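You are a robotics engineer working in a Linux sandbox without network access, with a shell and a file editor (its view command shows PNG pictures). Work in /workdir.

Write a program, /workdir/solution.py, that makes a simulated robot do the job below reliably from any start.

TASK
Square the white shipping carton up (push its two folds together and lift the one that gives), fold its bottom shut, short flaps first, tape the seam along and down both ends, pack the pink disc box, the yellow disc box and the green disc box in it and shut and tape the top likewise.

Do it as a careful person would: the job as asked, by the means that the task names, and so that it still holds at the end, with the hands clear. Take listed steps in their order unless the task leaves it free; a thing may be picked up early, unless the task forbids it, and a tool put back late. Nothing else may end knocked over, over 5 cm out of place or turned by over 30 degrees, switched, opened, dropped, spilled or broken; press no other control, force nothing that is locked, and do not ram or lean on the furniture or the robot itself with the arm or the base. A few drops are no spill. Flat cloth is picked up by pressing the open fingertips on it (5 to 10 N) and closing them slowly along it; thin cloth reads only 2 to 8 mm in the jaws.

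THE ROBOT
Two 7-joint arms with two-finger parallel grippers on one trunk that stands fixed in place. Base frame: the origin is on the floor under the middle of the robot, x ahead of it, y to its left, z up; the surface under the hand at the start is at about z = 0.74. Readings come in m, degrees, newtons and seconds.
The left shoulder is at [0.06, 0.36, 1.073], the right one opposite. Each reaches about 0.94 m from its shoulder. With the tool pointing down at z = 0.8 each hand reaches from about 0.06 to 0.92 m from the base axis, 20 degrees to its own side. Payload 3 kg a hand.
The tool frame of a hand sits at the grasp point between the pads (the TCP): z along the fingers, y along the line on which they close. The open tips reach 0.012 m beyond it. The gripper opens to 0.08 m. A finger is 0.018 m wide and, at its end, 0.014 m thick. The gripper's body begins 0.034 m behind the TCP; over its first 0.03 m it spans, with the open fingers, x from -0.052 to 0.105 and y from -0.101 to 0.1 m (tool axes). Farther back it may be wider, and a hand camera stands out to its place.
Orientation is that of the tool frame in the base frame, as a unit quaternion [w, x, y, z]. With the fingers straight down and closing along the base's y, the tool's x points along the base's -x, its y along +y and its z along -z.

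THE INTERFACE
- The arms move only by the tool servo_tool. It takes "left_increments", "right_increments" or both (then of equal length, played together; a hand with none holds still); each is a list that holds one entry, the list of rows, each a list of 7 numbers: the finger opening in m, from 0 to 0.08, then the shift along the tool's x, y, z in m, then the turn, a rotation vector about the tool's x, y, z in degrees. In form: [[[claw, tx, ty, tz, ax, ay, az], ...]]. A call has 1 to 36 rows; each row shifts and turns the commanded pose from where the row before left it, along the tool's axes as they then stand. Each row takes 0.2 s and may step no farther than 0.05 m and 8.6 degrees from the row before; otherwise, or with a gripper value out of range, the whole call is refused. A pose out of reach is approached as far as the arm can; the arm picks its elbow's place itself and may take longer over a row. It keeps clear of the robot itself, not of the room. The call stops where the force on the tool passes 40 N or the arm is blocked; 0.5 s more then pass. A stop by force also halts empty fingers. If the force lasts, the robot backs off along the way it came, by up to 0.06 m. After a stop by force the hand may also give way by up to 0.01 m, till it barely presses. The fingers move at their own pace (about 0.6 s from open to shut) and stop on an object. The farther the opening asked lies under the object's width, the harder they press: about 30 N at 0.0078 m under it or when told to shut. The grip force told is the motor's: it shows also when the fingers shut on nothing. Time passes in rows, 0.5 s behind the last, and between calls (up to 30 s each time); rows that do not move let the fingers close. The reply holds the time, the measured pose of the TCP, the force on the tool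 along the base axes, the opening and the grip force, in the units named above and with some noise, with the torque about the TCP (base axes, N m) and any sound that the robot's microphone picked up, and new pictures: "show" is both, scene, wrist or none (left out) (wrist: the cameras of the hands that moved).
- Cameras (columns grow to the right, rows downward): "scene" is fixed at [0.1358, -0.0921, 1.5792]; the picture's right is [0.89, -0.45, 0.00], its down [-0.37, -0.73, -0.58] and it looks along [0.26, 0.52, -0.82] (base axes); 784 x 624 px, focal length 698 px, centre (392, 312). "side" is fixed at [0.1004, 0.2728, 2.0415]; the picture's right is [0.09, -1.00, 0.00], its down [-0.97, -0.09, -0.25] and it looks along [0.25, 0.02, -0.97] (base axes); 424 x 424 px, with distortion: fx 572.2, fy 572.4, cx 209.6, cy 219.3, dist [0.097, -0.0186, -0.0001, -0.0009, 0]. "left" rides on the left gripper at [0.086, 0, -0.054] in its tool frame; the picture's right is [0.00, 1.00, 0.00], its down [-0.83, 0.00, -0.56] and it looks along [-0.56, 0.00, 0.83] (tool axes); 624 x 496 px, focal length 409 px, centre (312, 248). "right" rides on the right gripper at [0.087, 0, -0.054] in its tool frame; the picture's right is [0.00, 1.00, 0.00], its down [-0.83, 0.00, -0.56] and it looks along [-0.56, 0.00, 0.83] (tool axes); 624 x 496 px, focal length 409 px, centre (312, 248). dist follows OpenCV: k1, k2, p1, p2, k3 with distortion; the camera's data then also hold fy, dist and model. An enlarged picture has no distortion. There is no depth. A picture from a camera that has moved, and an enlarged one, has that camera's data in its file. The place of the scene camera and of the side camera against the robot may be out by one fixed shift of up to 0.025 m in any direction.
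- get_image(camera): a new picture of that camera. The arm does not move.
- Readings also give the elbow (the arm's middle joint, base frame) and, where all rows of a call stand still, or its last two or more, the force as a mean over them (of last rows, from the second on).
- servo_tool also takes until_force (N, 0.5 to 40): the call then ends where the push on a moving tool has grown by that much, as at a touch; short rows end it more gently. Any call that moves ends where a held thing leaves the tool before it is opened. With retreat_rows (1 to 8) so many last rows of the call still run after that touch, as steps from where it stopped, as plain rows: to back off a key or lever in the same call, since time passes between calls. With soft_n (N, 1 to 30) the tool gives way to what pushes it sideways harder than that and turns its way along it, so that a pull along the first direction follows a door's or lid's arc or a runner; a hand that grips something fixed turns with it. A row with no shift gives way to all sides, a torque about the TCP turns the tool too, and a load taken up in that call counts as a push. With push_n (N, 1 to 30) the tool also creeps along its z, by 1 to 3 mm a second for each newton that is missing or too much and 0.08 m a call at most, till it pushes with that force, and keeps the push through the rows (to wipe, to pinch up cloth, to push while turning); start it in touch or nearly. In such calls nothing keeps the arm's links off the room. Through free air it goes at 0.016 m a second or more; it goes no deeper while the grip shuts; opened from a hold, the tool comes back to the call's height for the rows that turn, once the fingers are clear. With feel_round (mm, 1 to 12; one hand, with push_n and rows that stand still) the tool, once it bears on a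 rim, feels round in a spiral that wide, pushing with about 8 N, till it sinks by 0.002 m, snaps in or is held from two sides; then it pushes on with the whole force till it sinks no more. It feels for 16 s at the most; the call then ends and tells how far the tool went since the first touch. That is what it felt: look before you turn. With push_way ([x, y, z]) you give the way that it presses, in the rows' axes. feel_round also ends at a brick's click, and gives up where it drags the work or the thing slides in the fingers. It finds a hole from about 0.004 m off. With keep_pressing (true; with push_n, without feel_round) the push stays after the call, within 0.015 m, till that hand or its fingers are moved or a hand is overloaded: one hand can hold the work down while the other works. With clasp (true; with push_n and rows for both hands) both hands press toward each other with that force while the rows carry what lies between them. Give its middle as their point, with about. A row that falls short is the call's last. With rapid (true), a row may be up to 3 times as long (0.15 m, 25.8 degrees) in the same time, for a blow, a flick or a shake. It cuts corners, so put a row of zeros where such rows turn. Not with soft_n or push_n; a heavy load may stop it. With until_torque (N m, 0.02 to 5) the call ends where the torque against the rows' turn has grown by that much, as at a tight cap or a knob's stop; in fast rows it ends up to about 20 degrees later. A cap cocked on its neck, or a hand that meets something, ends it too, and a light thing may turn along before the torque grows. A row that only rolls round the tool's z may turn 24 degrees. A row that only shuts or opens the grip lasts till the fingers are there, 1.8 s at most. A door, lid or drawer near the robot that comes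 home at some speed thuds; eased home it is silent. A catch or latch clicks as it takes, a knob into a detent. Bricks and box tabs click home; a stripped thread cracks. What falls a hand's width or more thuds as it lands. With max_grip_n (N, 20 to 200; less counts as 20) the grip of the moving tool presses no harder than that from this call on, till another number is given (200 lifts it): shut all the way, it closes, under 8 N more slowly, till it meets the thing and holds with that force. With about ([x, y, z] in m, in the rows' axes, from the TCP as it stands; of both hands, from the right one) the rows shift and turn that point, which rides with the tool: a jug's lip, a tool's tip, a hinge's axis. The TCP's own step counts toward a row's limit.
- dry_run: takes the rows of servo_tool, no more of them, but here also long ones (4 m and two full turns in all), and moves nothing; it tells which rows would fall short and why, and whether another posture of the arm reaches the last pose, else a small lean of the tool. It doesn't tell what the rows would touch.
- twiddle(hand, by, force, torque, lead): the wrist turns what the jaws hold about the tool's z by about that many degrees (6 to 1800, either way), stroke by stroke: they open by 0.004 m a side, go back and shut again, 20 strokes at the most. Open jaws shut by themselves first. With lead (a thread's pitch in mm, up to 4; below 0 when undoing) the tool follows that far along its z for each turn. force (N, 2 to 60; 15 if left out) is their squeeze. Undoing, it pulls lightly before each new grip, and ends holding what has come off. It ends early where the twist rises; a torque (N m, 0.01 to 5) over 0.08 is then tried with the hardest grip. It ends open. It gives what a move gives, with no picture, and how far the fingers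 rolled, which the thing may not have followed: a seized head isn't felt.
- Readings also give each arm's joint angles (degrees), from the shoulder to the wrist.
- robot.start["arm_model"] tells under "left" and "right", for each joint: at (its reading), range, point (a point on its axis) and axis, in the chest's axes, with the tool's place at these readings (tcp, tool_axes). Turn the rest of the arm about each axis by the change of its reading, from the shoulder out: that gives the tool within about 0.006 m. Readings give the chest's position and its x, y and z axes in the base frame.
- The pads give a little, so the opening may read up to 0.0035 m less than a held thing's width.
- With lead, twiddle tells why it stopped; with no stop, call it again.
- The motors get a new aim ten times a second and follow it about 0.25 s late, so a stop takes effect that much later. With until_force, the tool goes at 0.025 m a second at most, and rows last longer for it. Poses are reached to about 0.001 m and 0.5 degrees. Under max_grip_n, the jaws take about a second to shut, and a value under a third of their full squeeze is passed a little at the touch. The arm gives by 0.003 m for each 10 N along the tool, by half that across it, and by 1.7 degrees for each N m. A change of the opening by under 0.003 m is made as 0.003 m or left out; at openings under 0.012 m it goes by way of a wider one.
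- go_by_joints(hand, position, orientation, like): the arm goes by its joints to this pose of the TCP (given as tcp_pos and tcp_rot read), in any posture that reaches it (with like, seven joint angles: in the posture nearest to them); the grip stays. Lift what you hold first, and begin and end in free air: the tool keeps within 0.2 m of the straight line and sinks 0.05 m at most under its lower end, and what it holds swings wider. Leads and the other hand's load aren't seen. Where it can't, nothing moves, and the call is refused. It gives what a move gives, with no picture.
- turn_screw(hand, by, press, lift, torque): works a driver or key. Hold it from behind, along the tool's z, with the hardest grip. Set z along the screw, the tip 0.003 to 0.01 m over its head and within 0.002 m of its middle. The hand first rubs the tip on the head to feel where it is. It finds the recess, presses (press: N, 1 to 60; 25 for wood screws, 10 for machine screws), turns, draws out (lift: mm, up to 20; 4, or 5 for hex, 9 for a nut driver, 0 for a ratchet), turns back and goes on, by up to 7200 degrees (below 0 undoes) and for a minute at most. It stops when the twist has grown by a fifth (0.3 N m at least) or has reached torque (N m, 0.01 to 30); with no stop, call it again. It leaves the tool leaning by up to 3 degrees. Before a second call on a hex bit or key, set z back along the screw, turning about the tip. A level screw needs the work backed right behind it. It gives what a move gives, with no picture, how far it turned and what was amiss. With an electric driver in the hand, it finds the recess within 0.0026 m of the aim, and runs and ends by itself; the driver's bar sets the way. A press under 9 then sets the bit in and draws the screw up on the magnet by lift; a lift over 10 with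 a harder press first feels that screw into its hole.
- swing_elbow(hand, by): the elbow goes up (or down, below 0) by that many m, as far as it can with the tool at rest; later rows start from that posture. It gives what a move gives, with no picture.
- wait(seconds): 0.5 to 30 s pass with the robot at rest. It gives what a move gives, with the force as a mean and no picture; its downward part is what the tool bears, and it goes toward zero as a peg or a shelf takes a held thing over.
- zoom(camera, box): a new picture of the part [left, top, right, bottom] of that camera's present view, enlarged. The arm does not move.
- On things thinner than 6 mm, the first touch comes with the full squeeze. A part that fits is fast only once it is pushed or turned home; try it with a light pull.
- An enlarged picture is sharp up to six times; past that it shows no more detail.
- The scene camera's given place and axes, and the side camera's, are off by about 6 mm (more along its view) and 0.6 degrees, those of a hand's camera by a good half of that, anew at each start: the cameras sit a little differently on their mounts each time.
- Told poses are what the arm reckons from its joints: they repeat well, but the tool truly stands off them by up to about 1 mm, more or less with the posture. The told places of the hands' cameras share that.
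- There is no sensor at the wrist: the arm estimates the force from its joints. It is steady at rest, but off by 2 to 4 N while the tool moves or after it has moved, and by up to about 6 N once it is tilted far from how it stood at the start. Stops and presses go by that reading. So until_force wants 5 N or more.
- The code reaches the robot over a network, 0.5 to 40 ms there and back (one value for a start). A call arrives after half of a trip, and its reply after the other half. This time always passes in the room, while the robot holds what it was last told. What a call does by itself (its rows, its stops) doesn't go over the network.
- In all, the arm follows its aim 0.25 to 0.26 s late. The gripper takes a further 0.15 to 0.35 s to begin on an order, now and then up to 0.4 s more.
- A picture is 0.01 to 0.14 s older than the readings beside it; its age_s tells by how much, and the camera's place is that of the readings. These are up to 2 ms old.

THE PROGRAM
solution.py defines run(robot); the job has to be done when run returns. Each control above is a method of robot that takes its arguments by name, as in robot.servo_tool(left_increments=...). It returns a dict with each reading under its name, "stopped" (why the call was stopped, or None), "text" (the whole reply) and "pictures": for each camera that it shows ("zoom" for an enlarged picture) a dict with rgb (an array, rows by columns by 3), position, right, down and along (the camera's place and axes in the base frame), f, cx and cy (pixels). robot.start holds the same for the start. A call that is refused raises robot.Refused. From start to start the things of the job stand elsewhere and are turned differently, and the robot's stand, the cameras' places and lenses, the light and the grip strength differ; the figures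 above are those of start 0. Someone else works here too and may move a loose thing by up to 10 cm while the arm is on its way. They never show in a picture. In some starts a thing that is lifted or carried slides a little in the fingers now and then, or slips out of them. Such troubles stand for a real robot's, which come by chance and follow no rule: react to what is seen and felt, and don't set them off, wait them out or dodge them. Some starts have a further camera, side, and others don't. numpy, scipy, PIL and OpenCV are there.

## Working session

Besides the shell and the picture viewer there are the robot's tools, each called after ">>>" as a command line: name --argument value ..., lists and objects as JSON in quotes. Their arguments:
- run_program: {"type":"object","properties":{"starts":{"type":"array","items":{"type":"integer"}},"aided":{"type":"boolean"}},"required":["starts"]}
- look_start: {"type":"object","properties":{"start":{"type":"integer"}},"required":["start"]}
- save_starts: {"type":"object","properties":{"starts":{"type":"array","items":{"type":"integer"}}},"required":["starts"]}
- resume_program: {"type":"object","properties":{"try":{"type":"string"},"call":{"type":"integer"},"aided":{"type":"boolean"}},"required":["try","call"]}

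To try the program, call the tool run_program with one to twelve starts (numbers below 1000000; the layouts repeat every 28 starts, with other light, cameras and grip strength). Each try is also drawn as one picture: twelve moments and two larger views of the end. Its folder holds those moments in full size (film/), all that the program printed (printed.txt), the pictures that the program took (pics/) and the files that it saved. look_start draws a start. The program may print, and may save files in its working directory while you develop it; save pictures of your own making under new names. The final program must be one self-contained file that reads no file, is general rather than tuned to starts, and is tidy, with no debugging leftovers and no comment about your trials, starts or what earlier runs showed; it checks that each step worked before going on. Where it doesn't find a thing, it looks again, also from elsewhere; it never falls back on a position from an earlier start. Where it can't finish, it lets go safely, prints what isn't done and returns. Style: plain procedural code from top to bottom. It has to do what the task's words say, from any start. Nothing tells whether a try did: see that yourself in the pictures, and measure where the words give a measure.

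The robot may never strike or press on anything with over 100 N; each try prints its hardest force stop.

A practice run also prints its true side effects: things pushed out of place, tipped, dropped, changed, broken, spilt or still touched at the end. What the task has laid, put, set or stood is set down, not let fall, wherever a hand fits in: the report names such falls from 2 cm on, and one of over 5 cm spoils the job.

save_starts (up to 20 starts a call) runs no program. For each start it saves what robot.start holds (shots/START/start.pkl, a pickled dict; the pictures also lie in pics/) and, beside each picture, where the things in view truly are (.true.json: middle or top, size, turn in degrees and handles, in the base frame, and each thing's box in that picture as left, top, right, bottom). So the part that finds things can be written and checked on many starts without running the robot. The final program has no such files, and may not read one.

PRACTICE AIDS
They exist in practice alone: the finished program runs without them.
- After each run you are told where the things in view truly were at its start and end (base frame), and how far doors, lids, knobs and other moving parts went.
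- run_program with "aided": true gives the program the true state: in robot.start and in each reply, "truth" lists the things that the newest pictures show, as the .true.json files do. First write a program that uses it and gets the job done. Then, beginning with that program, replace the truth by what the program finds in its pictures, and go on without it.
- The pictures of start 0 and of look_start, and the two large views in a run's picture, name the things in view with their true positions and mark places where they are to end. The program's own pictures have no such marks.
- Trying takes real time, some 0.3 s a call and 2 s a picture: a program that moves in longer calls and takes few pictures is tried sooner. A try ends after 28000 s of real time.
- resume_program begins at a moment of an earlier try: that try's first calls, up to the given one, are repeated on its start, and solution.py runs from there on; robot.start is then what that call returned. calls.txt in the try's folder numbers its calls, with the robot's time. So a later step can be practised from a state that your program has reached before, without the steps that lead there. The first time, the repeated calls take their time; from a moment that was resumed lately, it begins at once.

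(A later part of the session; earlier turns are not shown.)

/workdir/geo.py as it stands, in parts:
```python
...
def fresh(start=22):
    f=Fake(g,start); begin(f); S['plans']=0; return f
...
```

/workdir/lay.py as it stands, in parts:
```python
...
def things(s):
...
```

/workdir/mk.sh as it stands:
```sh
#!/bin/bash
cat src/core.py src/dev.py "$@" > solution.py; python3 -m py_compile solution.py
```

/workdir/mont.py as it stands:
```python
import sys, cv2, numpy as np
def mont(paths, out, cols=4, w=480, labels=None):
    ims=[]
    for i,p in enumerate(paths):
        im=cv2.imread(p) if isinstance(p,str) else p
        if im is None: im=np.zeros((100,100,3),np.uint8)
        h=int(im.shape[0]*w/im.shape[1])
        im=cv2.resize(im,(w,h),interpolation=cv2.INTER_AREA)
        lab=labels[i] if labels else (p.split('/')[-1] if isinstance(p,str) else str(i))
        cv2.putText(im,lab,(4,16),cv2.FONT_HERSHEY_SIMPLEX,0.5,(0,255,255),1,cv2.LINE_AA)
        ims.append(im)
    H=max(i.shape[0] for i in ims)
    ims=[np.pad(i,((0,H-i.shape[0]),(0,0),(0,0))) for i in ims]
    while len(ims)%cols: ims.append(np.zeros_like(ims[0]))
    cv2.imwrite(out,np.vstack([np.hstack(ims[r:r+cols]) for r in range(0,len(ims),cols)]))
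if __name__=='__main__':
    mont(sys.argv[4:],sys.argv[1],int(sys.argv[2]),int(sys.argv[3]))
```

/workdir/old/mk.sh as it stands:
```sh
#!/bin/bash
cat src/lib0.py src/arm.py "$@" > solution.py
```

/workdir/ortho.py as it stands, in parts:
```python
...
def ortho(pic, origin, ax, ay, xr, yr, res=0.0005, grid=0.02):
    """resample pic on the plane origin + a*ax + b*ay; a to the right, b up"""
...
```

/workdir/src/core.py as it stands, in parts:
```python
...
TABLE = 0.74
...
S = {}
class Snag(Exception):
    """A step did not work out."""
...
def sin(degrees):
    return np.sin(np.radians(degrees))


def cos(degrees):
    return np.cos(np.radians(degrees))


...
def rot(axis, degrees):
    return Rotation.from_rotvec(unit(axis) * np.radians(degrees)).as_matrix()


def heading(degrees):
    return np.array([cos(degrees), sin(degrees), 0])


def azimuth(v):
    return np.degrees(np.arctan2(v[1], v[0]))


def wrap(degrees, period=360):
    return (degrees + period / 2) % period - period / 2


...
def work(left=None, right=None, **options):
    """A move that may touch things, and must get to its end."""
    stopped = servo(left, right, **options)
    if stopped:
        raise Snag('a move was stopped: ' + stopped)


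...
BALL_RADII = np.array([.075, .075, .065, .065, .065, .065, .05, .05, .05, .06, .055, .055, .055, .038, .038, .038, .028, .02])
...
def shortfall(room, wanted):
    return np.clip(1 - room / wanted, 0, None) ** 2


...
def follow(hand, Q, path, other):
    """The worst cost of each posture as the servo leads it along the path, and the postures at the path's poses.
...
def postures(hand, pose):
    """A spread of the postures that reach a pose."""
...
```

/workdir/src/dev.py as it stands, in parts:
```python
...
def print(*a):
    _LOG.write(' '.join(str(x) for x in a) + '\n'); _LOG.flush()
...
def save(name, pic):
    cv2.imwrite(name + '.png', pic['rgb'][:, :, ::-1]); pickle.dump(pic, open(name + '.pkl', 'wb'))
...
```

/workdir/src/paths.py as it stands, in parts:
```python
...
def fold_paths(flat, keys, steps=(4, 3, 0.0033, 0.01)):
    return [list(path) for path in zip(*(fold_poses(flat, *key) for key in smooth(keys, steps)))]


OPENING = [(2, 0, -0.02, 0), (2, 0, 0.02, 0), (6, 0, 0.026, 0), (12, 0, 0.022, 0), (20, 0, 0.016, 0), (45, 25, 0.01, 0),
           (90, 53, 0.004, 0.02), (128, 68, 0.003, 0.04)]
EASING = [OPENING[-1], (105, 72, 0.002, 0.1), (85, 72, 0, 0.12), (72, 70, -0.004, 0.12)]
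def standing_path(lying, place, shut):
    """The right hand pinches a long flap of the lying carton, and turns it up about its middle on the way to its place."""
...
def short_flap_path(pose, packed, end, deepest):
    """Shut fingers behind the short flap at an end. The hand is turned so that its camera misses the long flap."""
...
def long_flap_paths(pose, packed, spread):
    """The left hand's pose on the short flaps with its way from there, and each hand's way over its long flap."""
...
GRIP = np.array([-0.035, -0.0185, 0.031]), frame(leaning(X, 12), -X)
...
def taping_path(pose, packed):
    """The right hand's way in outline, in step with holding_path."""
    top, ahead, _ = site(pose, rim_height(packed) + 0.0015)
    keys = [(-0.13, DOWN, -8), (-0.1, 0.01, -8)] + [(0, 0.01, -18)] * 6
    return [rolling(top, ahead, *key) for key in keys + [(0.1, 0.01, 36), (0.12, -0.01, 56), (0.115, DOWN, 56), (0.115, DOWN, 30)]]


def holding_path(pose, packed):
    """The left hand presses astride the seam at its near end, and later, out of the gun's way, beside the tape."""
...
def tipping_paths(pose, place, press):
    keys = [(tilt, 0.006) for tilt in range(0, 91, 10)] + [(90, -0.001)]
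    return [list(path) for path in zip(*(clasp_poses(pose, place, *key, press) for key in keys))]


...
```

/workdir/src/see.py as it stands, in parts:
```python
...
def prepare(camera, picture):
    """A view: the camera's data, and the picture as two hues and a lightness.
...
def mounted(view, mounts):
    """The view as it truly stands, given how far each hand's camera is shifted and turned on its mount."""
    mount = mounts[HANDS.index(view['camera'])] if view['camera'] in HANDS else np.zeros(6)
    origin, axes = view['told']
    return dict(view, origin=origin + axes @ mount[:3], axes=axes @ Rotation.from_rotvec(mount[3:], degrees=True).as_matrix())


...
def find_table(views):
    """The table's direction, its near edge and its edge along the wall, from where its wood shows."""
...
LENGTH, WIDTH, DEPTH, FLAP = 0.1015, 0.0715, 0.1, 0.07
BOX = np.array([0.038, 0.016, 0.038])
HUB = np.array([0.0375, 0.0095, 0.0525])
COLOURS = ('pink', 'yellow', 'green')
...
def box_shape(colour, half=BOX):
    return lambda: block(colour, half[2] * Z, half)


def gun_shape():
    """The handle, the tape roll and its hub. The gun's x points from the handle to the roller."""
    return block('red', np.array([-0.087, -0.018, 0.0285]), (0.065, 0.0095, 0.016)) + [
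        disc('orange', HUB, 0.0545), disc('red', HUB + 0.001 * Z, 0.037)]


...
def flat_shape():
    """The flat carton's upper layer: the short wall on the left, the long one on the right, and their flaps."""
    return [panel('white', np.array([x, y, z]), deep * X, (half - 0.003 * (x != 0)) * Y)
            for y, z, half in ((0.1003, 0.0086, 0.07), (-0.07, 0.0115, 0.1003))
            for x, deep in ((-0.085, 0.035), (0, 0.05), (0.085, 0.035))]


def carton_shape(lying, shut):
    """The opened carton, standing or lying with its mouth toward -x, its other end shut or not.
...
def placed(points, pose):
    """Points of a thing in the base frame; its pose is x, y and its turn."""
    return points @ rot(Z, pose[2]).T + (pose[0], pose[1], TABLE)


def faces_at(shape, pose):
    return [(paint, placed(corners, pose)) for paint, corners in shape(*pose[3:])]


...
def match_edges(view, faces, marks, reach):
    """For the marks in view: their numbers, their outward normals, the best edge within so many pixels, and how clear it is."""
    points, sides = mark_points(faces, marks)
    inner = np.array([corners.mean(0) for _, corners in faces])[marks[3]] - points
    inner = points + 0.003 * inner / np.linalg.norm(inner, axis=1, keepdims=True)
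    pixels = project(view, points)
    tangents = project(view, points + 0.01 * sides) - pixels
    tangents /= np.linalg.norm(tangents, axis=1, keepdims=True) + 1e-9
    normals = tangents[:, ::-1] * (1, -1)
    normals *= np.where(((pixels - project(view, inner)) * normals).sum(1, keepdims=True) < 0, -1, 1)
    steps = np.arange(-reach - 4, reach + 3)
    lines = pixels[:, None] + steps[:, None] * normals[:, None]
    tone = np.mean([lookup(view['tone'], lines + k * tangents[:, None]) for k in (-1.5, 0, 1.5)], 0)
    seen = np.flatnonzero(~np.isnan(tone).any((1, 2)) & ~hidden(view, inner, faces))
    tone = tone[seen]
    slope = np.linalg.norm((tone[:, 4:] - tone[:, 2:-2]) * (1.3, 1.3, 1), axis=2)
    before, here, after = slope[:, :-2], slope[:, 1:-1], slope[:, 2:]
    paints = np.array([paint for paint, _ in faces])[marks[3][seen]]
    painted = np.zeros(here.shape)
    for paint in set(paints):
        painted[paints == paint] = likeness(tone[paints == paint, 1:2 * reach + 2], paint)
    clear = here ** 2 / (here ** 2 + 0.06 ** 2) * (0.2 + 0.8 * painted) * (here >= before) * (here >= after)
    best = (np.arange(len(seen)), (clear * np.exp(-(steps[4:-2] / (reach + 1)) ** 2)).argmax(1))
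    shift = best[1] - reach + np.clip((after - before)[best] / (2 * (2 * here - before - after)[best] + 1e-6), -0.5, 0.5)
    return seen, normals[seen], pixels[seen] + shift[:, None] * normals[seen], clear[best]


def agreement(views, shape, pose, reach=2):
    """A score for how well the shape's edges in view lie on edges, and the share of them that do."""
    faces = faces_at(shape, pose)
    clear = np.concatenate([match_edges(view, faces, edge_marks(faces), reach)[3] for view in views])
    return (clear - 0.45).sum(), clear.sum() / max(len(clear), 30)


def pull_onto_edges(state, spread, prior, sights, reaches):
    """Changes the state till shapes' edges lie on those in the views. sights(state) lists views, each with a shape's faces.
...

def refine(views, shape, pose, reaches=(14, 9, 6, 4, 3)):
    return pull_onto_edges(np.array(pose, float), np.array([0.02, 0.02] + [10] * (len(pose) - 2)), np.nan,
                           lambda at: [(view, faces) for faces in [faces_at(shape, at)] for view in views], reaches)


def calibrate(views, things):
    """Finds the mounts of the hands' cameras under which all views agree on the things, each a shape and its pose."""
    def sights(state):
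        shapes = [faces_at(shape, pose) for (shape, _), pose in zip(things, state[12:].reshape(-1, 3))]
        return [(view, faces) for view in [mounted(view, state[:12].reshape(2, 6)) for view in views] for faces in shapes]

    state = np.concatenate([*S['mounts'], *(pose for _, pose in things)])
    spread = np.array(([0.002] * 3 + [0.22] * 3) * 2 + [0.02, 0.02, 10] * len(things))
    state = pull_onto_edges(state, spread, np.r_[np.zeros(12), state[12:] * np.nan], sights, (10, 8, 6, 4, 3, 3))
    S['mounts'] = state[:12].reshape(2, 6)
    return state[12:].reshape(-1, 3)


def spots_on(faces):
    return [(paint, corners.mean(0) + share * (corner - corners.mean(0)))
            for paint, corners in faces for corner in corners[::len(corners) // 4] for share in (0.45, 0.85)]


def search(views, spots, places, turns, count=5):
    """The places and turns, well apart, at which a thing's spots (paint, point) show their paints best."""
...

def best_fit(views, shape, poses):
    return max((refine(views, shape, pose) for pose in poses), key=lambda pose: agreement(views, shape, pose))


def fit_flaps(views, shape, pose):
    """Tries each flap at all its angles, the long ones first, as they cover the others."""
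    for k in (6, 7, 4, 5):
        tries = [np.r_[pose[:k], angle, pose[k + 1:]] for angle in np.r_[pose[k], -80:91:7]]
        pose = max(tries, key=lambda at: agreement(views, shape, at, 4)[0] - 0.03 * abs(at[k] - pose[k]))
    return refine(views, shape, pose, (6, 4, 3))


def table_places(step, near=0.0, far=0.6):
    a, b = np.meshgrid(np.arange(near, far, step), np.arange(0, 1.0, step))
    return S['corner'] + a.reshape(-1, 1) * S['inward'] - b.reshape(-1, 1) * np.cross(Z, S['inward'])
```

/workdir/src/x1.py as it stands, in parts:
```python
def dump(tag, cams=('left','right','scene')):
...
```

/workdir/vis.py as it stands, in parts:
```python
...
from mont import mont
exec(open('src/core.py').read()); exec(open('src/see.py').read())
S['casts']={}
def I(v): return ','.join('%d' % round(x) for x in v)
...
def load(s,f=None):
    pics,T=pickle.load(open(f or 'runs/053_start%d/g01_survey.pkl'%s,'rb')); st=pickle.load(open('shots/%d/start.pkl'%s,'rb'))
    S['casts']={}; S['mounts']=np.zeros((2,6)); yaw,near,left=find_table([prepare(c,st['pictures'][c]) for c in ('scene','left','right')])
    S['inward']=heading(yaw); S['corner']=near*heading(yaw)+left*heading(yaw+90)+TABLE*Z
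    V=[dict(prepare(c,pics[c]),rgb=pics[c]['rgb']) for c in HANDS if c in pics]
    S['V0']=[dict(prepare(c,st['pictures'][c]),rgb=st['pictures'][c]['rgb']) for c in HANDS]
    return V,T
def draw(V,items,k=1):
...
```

```bash
cd /workdir; cat > t4.py <<'E'
from vis import *
from ortho import ortho
st=pickle.load(open('v/cal.pkl','rb')); ims=[]
for s in (3,4,9,10):
    V,T=load(s); v=mounted(V[1],st[s][1]); pic=dict(rgb=np.clip(v['rgb']*2.,0,255).astype(np.uint8),position=v['origin'],right=v['axes'][:,0],down=v['axes'][:,1],along=v['axes'][:,2],f=v['f'],cx=312,cy=248)
    ims.append(ortho(pic,[0,0,0],X,Y,(0,.5),(.45,.75),.001,.05)); ims.append(ortho(pic,[0,0,.74],X,Y,(.3,.8),(.45,.75),.001,.05))
mont(ims,'v/a.png',4,450)
for s in range(28):
    stt=pickle.load(open('shots/%d/start.pkl'%s,'rb')); S['casts']={}
    yaw,near,left=find_table([prepare(c,stt['pictures'][c]) for c in ('scene','left','right')]); T,B=things(s); o=''
    for b in B:
        d=left-np.array(b['centre'])@heading(yaw+90); a=b['yaw']-yaw
        need=0.102*abs(cos(a))+0.021*abs(sin(a))
        if d-need<0.04: o+=' d=%d a=%d gap=%d;'%(d*1e3,wrap(a,180),(d-need)*1e3)
    if o: print(s,o)
E
python3 t4.py
```

```text
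0  d=135 a=23 gap=32;
3  d=79 a=-31 gap=-18; d=126 a=20 gap=23;
4  d=84 a=-69 gap=27; d=109 a=-28 gap=9;
5  d=53 a=59 gap=-16;
6  d=108 a=13 gap=4;
7  d=106 a=47 gap=21; d=80 a=14 gap=-24;
8  d=70 a=-8 gap=-33;
9  d=69 a=26 gap=-31;
10  d=91 a=-24 gap=-10; d=92 a=-62 gap=25;
11  d=91 a=-48 gap=8;
12  d=90 a=-1 gap=-11;
13  d=66 a=35 gap=-29;
14  d=71 a=13 gap=-32; d=99 a=-63 gap=35;
16  d=98 a=-19 gap=-5;
17  d=44 a=-28 gap=-54; d=80 a=24 gap=-21;
18  d=106 a=-4 gap=3;
19  d=103 a=-5 gap=0;
20  d=96 a=0 gap=-5; d=114 a=19 gap=10;
21  d=94 a=-42 gap=4;
22  d=115 a=41 gap=25;
23  d=107 a=-60 gap=38;
25  d=72 a=-63 gap=7; d=100 a=12 gap=-3;
27  d=135 a=-9 gap=30; d=74 a=69 gap=17;
```

View /workdir/v/a.png

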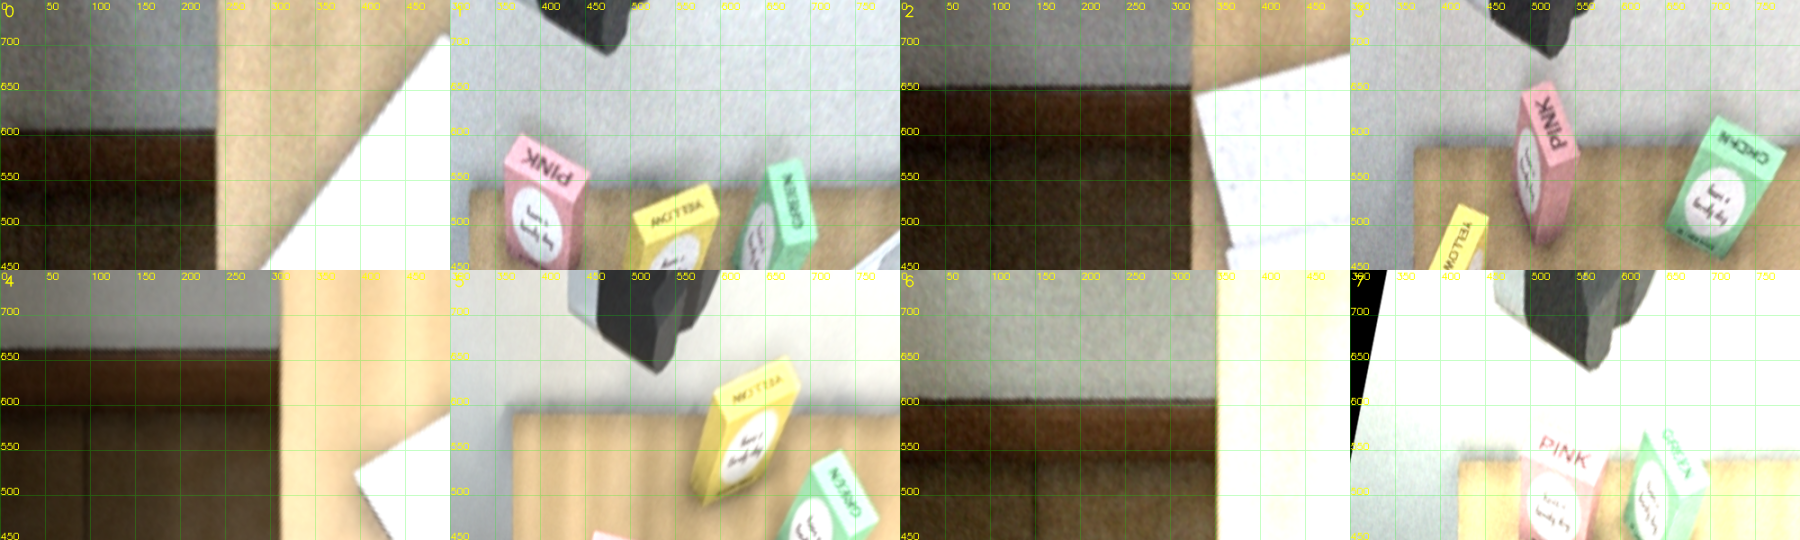

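```bash
cd /workdir; python3 - <<'E'
s=open('src/see.py').read()
i=s.index("def refine"); j=s.index('def calibrate')
s=s[:i]+'''def refine(views, shape, pose, reaches=(14, 9, 6, 4, 3)):
    spread = np.array([0.02, 0.02, 10, 2, 4, 4, 4, 4][:len(pose)])
    return pull_onto_edges(np.array(pose, float), spread, np.r_[[np.nan] * 3, pose[3:]],
                           lambda at: [(view, faces) for faces in [faces_at(shape, at)] for view in views], reaches)


'''+s[j:]
i=s.index("def best_fit"); j=s.index('def table_places')
s=s[:i]+'''def best_fit(views, shape, poses):
    """The best of the poses once refined, after nudges that get it off any wrong edges."""
    def best(tries):
        return max((refine(views, shape, at) for at in tries), key=lambda at: agreement(views, shape, at))

    pose = best(poses)
    nudges = [np.r_[0.014 * heading(pose[2] + a)[:2], 0] for a in (0, 90, 180, 270)] + [(0, 0, a) for a in (-9, 0, 9)]
    return best([np.r_[pose[:3] + nudge, pose[3:]] for nudge in nudges])


def fit_flaps(views, shape, pose):
    """Tries each flap at all its angles, the long ones first, as they cover the others."""
    for k in (6, 7, 4, 5):
        tries = [np.r_[pose[:k], angle, pose[k + 1:]] for angle in np.r_[pose[k], -80:91:6]]
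        pose = max(tries, key=lambda at: agreement(views, shape, at, 3)[0] - 3 * (at[k] != pose[k]))
    return refine(views, shape, pose, (6, 4, 3))


'''+s[j:]
s=s.replace("0.06 ** 2","S.get('g0',0.08) ** 2").replace("(clear - 0.45).sum()","(clear - S.get('base',0.35)).sum()")
s+='''

def wood_at(xs, ys):
    return [('wood', np.array([x, y, 0])) for x in xs for y in ys]


# For each thing: its shape, the spots to search for, its period of turn, and the least share of its edges that must be found.
KINDS = {colour: (box_shape(colour), spots_on(box_shape(colour)()), 180, 0.45) for colour in COLOURS}
KINDS['leaflet'] = leaflet_shape, [('white', np.array([z / 2, y, z])) for z in (0.015, 0.06) for y in np.linspace(-0.19, 0.19, 7)] \\
    + wood_at([-0.02], np.linspace(-0.2, 0.2, 7)) + wood_at([0.01], [-0.235, 0.235]), 360, 0.5
KINDS['flat carton'] = flat_shape, spots_on(flat_shape()) + 2 * wood_at([-0.14, 0.14], [-0.15, -0.05, 0.05, 0.15]) \\
    + 2 * wood_at([-0.1, 0, 0.1], [-0.19, 0.19]), 360, 0.4
KINDS['tape gun'] = gun_shape, spots_on(gun_shape()[::6]) + [('orange', HUB + 0.046 * heading(a)) for a in range(0, 360, 45)], 360, 0.45


def spot(name, views):
    """The pose of a thing, if the views show it anywhere."""
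    shape, spots, period, least = KINDS[name]
    pose = best_fit(views, shape, search(views, spots, table_places(0.013), np.arange(0, period, 10), 6))
    S['q'] = agreement(views, shape, pose)[1]
    return pose if agreement(views, shape, pose)[1] >= least else None
'''
s=s.replace("def table_places(step, near=0.0, far=0.6)","def table_places(step, near=0.0, far=0.62)")
open('src/see.py','w').write(s)
E
cat > t3.py <<'E'
from vis import *
E1=[]
for s in range(12):
    V,T=load(s); TT,boxes=things(s); t=time.time(); o='%2d'%s; P={}
    for n in KINDS: P[n]=spot(n,V); o+=' %.2f'%S['q']
    N=[n for n in P if P[n] is not None]; Q=dict(zip(N,calibrate(V+S['V0'],[(KINDS[n][0],P[n]) for n in N]))); V=[mounted(v,S['mounts']) for v in V]
    c=TT['white shipping carton']; m=np.array(c['centre'])+0.07*heading(c['yaw']); g=T.get('red tape gun') or TT.get('red tape gun')
    for n,p in Q.items():
        if n in COLOURS: b=min(boxes,key=lambda b:np.linalg.norm(b['centre'][:2]-p[:2])); tr=[*b['centre'][:2],p[2]+wrap(b['yaw']-p[2],180)]
        elif n=='flat carton': tr=[*m[:2],c['yaw']+90]
        elif n=='tape gun' and g: tr=[*g['centre'][:2],g['yaw']]
        else: continue
        o+=' | %s %s %.2f'%(n[0],I([*(p-tr)[:2]*1e3,wrap(p[2]-tr[2])]),agreement(V,KINDS[n][0],p)[1])
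    print(o,'%.1fs'%(time.time()-t))
V,T=load(22,'runs/045_start22/g03_upright.pkl'); P={n:spot(n,V) for n in KINDS if n!='flat carton'}
calibrate(V+S['V0'],[(KINDS[n][0],p) for n,p in P.items() if p is not None]); print(I(S['mounts'].ravel()*([1e3]*3+[10]*3+[1e3]*3+[10]*3))); np.save('v/m22.npy',S['mounts'])
E
python3 t3.py
cat > t4.py <<'E'
from vis import *
ims=[]
cases=[('040_start22/g01_long',0,0,(85,85,52,52)),('040_start22/g02_taped',0,0,(90,90,90,90)),('045_start22/g02_lying',1,1,(0,0,0,0)),('045_start22/g03_upright',0,1,(0,0,0,0)),
('046_start22/g02_spread',0,1,(0,0,-58,-58)),('046_start22/g03_packed',0,1,(0,0,-58,-58)),('047_start22/g02_short2',0,1,(50,50,-58,-58)),('047_start22/g03_long2',0,1,(85,85,46,46)),('050_start22/g02_taped2',0,1,(90,90,90,90))]
for f,ly,sh,ang in cases:
    V,T=load(22,'runs/%s.pkl'%f); shape=carton_shape(ly,sh); t=time.time(); V=[mounted(v,np.load('v/m22.npy')) for v in V]
    H=search(V,spots_on(shape(0,*ang)),table_places(0.015,0.05,0.35),np.arange(-90,90,10)); t1=time.time()-t
    p=best_fit(V,shape,[h+[0,*ang] for h in H]); p2=fit_flaps(V,shape,p)
    C=np.array(T['C']['centre']); 
    back=np.array(T['C back wall']['centre']) if 'C back wall' in T else np.array([*(2*np.array(T['C inside']['top'])-C)[:2],0])
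    print(f[12:],'%.1f %.1f'%(t1,time.time()-t),I((np.array(H[0][:2])-((C+back)/2)[:2])*1e3),I((p2[:2]-((C+back)/2)[:2])*1e3),'yaw %.1f/%d'%(p2[2],T['C']['yaw']),I(p2[3:]),'%d %.2f'%agreement(V,shape,p2))
    if f[16:] in('lying','taped','long'): ims+=draw(V,[(shape,p2)])
mont(ims,'v/a.png',3,560)
E
python3 t4.py
```

```text
 0 0.64 0.69 0.60 0.93 0.63 0.87 | p -2,-2,0 0.67 | y -2,-2,0 0.67 | g -3,-2,-1 0.61 | f -4,-1,0 0.64 | t -2,-1,0 0.88 3.2s
 1 0.62 0.70 0.64 0.86 0.58 0.85 | p -2,0,1 0.64 | y -2,0,0 0.65 | g -2,0,0 0.68 | f -2,0,0 0.64 | t -2,0,-2 0.85 3.1s
 2 0.63 0.78 0.63 0.74 0.42 0.67 | p -1,-2,0 0.71 | y 0,-2,0 0.78 | g -2,-1,0 0.74 | f -2,-1,0 0.63 | t -2,0,0 0.87 3.0s
 3 0.77 0.74 0.67 0.78 0.54 0.76 | p -1,1,0 0.76 | y -1,1,0 0.67 | g -1,3,0 0.67 | f 0,-1,1 0.60 | t -1,-1,0 0.88 3.0s
 4 0.72 0.68 0.80 0.90 0.63 0.89 | p -1,-1,0 0.69 | y 0,0,0 0.66 | g -1,-1,0 0.82 | f 0,1,0 0.64 | t 0,2,-1 0.90 3.1s
 5 0.82 0.72 0.69 0.92 0.64 0.74 | p 1,0,0 0.82 | y 0,-1,0 0.72 | g -5,5,12 0.70 | f -1,-1,0 0.65 | t -2,-1,-1 0.86 3.1s
 6 0.67 0.64 0.82 0.36 0.64 0.81 | p -1,-2,0 0.74 | y -1,-2,0 0.69 | g 0,-3,0 0.80 | f 0,-2,0 0.65 | t 1,-2,0 0.88 2.9s
 7 0.65 0.52 0.66 0.61 0.38 0.58 | p 2,1,0 0.73 | y 2,0,0 0.70 | g 2,0,0 0.64 2.9s
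 8 0.75 0.78 0.58 0.81 0.62 0.84 | p -3,0,0 0.80 | y -4,0,0 0.77 | g -4,0,0 0.77 | f -3,2,0 0.62 | t -2,3,-1 0.87 3.1s
 9 0.79 0.67 0.57 0.81 0.55 0.67 | p -1,0,-1 0.86 | y -2,-1,-2 0.69 | g -2,-1,1 0.73 | f -2,0,0 0.65 | t -3,2,-1 0.87 3.1s
10 0.75 0.69 0.72 0.75 0.50 0.55 | p 0,0,0 0.75 | y -1,0,0 0.69 | g -1,-1,-1 0.69 | f -1,0,0 0.60 | t -1,1,-1 0.85 3.0s
11 0.72 0.56 0.50 0.87 0.58 0.65 | p -1,0,0 0.71 | y 0,0,0 0.68 | g 0,0,0 0.69 | f 1,-1,1 0.65 | t 0,0,0 0.88 3.2s
-1,-2,-1,1,-1,2,-1,0,4,-1,-2,1
g01_long 0.2 1.4 0,5 -1,1 yaw 4.6/-176 0,-20,82,51,51 178 0.56
g02_taped 0.2 1.4 135,7 107,51 yaw 47.4/-176 0,57,90,46,58 -86 0.19
g02_lying 0.2 1.2 -2,6 -1,0 yaw 5.3/-85 -1,-6,0,0,7 116 0.56
g03_upright 0.1 1.2 119,8 0,1 yaw 0.2/0 -1,0,0,1,0 201 0.58
g02_spread 0.1 1.1 45,7 1,1 yaw 0.4/0 -1,1,-1,-57,-57 294 0.71
g03_packed 0.2 1.2 45,-7 1,1 yaw 0.3/0 0,1,-1,-57,-57 238 0.65
g02_short2 0.1 1.1 3,8 0,0 yaw 1.4/1 -1,60,58,-56,-57 274 0.76
g03_long2 0.1 1.1 1,3 0,1 yaw 1.4/1 -1,88,83,45,45 200 0.69
g02_taped2 0.1 1.1 -1,2 0,1 yaw 1.2/1 -1,90,90,65,67 110 0.55
```

```bash
cd /workdir; cat > src/room.py <<'E'


# ---------------------------------------------------------------- room on the table

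def lattice(*ranges):
    return np.stack(np.meshgrid(*ranges, indexing='ij'), -1).reshape(-1, len(ranges))


def outline(half_x, half_y, *heights):
    points = lattice(*(np.linspace(-half, half, 2 + int(half / 0.008)) for half in (half_x, half_y)), heights)
    return points[(np.abs(points[:, 0]) == half_x) | (np.abs(points[:, 1]) == half_y)]


HAND_BODY = np.vstack([outline(0.021, 0.102, -0.034, -0.09), lattice([-0.052], [-0.022, 0.022], [-0.045, -0.08]),
                       lattice([0.075, 0.111], [-0.019, 0.019], [-0.05, -0.085]),
                       [0.055 * heading(a) - back * Z for a in range(0, 360, 45) for back in (0.15, 0.22, 0.29)]])
GUN_BODY = (np.array([HUB[:2] + 0.0545 * heading(a)[:2] for a in range(0, 360, 20)] + [(0.153, -0.05), (0.14, -0.063), (-0.153, -0.018)]))
GUN_BODY = (np.array([(x, y, z) for x, y in GUN_BODY for z in (0, 0.058)]) - GRIP[0]) @ GRIP[1]
# Blocks that hold each thing: middle and half sizes in its own axes, and how far it leans back.
BULK = {colour: [(BOX[2] * Z, BOX, 0)] for colour in COLOURS}
BULK['tape gun'] = [((0.0375, 0.0095, 0), (0.051, 0.051, 0.058), 0), ((-0.087, -0.018, 0), (0.067, 0.012, 0.046), 0),
                    ((0.115, -0.035, 0), (0.04, 0.028, 0.058), 0)]
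BULK['leaflet'] = [((0.0445, 0, -0.0227), (0.05, 0.21, 0.297), 27)]
BULK['wall'] = [((0, 1.012, 0), (2, 1, 2), 0)]
BULK['carton'] = [((0, 0, 0), (LENGTH, WIDTH, 0.17), 0), ((0, 0, 0.125), (LENGTH, WIDTH + 0.062, 0.018), 0)]


def hand_points(*poses, holding=np.zeros((0, 3))):
    points = []
    for place, axes, opening in poses:
        fingers = [(x, y * (opening / 2 + thick), z) for x in (-0.009, 0.009) for y in (-1, 1)
                   for thick, z in ((0, 0.012), (0.014, 0.012), (0.02, -0.012), (0.025, -0.034))]
        points.append(place + np.vstack([fingers, HAND_BODY, holding]) @ axes.T)
    return np.vstack(points)


def room(points, names):
    """How near the points (the last axis but one) come to these things; below 0 if they reach into one."""
    least = np.full(points.shape[:-2], 1.0)
    for name in names:
        pose = S['at'][name]
        for middle, half, lean in BULK[name]:
            beyond = np.abs((points - placed(np.array(middle), pose)) @ (rot(Z, pose[2]) @ rot(Y, lean))) - half
            least = np.minimum(least, (np.linalg.norm(np.maximum(beyond, 0), axis=-1) + np.minimum(beyond.max(-1), 0)).min(-1))
    return least


def spread_over(points, poses):
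    """Points that belong to the pose (0, 0, 0), at each of these poses."""
    turns = Rotation.from_rotvec(poses[:, 2:3] * Z, degrees=True).as_matrix()
    return points @ turns.transpose(0, 2, 1) + (poses * (1, 1, 0))[:, None]


def crowding(points, poses):
    """Grows where the points, put at the poses, come near the things on the table."""
    points = np.unique(np.round(points / 0.004) * 0.004, axis=0)
    low, far = points[points[:, 2] < TABLE + 0.11], points[(points[:, 2] < TABLE + 0.3) & (points[:, 0] > 0.05)]
    gaps = [room(spread_over(low, poses), [name]) for name in COLOURS + ('tape gun',)] + [room(spread_over(far, poses), ['leaflet'])]
    S['gaps'] = gaps
    return sum(5 * shortfall(gap, 0.025) + 0.5 * shortfall(gap, 0.06) for gap in gaps)


def overhang(points, poses):
    return 8 * shortfall(((spread_over(points, poses) - S['corner']) @ S['inward']).min(1), 0.025)


def strain(hand, path):
    """The least that a path asks of an arm, the other arm aside."""
    Q = postures(hand, path[0])
    return follow(hand, Q, path, np.full((1, len(BALL_RADII), 3), 9.0))[0].min() if len(Q) else np.inf


def cheapest(poses, costs, paths):
    """The pose at which its cost and the strain of the paths there, (hand, path) each, add up to the least."""
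    best, least = None, 60
    for k in np.argsort(costs)[:500]:
        total = costs[k]
        if total > least - 0.3:
            break
        for hand, path in paths(poses[k]):
            total += strain(hand, path)
            if total > least:
                break
        else:
            best, least = poses[k], total
            S['dbg'] = '%.1f+%.1f gaps %s' % (costs[k], total - costs[k], I([g[k] * 1e3 for g in S['gaps']]))
    if best is None:
        raise Snag('there is no place on the table where the hands can do this')
    return best


def table_poses(step, turns):
    ahead, left, turn = lattice(np.arange(0.06, 0.36, step), np.arange(-0.6, -0.28, step), turns).T
    places = S['corner'] + np.outer(ahead, S['inward']) + np.outer(left, np.cross(Z, S['inward']))
    return np.column_stack([places[:, :2], turn + azimuth(S['inward'])])


def choose_work_place():
    """Where the carton is to stand: on the table, with room for the hands and the gun, and within easy reach."""
    here, poses = np.zeros(3), table_poses(0.018, np.arange(-30, 31, 6))
    points = [hand_points(*taping_path(here, packed), holding=GUN_BODY) for packed in (False, True)]
    points += [hand_points(*sum(tipping_paths(here, here, -0.025), [])), hand_points(*short_flap_path(here, True, 1, 100)[::4]),
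               hand_points(*sum(long_flap_paths(here, True, True), [])), placed(outline(0.15, WIDTH + 0.01, 0.04), here)]
    reach = np.hypot(*(poses[:, :2] - 0.52 * heading(13)[:2]).T)
    costs = crowding(np.vstack(points), poses) + overhang(outline(LENGTH, WIDTH, 0), poses) + 40 * reach ** 2

    def paths(pose):
        keeping, lefts, _ = long_flap_paths(pose, True, True)
        tipping = tipping_paths(pose, pose, 0)
        return [('right', taping_path(pose + off, True)) for off in ((0.008, 0, 4), (-0.008, 0, -4))] + [
            ('left', keeping + lefts[::9]), ('right', standing_path(np.r_[pose + (0.008, 0, 4), 0], pose, True)[::3]),
            ('left', tipping[0][::3]), ('right', tipping[1][::3]), ('left', holding_path(pose, True))]
    return cheapest(poses, costs, paths)


def lying_pose(flat):
    """Where the carton that is squared up from this flat pose comes to lie."""
    return np.r_[placed(0.048 * Y, flat)[:2], flat[2], 16]


def choose_flat_place(flat, work):
    """Where the flat carton is to lie, so that the hands get at its folds and can take it on to the work place."""
    here, poses = np.zeros(3), np.vstack([flat, table_poses(0.015, np.arange(-35, 26, 5))])
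    points = [hand_points(*sum(fold_paths(here, OPENING + EASING, (12, 9, 0.02, 0.03)), [])), placed(outline(0.12, 0.17, 0.01), here)]
    costs = crowding(np.vstack(points), poses) + overhang(outline(0.05, 0.15, 0), poses)
    costs += 40 * ((poses[:, :2] - work[:2]) ** 2).sum(1) + (wrap(poses[:, 2] - work[2]) / 40) ** 2
    costs[0] -= 1

    def paths(pose):
        folding = fold_paths(pose, OPENING + EASING, (30, 30, 1, 1))
        return [('right', standing_path(lying_pose(pose + (0.008, 0, 4)), work, False)[::3]), ('left', folding[0]), ('right', folding[1])]
    return cheapest(poses, costs, paths)
E
cat > t5.py <<'E'
import os; os.environ['OMP_NUM_THREADS']='1'; os.environ['OPENBLAS_NUM_THREADS']='1'
os.system('./mk.sh src/see.py src/paths.py src/room.py')
from geo import *
from lay import things
import pickle,time,sys
from multiprocessing import Pool
def setup(s):
    f=fresh(s); st=f.start; S['casts']={}; S['mounts']=np.zeros((2,6))
    V=[prepare(c,st['pictures'][c]) for c in ('scene','left','right')]
    yaw,near,left=find_table(V); S['inward']=heading(yaw); S['corner']=near*heading(yaw)+left*heading(yaw+90)+TABLE*Z; S['wall']=(heading(yaw+90),left+.012)
    T,B=things(s); A=S['at']={c:np.r_[b['centre'][:2],b['yaw']] for c,b in zip(COLOURS,B)}; A['wall']=np.r_[S['corner'][:2],yaw]
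    sh,sp,_,_=KINDS['leaflet']; A['leaflet']=best_fit(V[1:],sh,search(V,sp,table_places(.013,.3,.65),yaw+np.arange(-25,26,5)))
    g=T.get('red tape gun'); sh,sp,_,_=KINDS['tape gun']
    A['tape gun']=np.r_[g['centre'][:2],g['yaw']] if g else best_fit(V[1:],sh,search(V,sp,table_places(.013),yaw+np.arange(-40,41,5)))
    c=T['white shipping carton']; A['flat carton']=np.r_[(np.array(c['centre'])+0.07*heading(c['yaw']))[:2],c['yaw']+90]
    return f
def job(s):
    setup(s); t=time.time(); A=S['at']; K=[1e3,1e3,1]; o='%2d leaf %s'%(s,I(A['leaflet']*K))
    try:
        w=choose_work_place(); o+=' | work %s %s %.0fs'%(I(w*K),S['dbg'],time.time()-t); t=time.time()
        p=choose_flat_place(A['flat carton'],w); o+=' | flat %s>%s %s %.0fs'%(I(A['flat carton']*K),I(p*K),S['dbg'],time.time()-t)
        return o,dict(A,work=w,target=p)
    except Snag as e: return o+' none',dict(A)
if __name__=='__main__':
    L=[int(a) for a in sys.argv[1:]] or range(28)
    with Pool(2) as P: R=P.map(job,L,1)
    for o,_ in R: print(o)
    pickle.dump({s:r[1] for s,r in zip(L,R)},open('v/places.pkl','wb'))
E
time python3 t5.py
```

```text
Still running in the background as job /tmp/bash_jobs.1000/5d25ae2a5ad3 (pid 6879).
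```

```bash
cat /tmp/bash_jobs.1000/5d25ae2a5ad3/stdout; cat /tmp/bash_jobs.1000/5d25ae2a5ad3/rc; ps aux | grep t5.py | head; cd /workdir; ls; wc -l src/*
```

```text
agent     6915  0.0  0.0   4320  2664 ?        S    19:39   0:00 grep t5.py
__pycache__
geo.py
kin.py
lay.py
mk.sh
mont.py
off.py
old
ortho.py
pics
runs
shots
show.sh
solution.py
src
start0
t1.py
t2.py
t3.py
t4.py
t5.py
t6.py
v
vis.py
  398 src/core.py
   55 src/dev.py
  328 src/job.py
  150 src/paths.py
  132 src/room.py
  311 src/see.py
   31 src/truth.py
   18 src/x1.py
 1423 totalcat: /tmp/bash_jobs.1000/5d25ae2a5ad3/rc: No such file or directory
```

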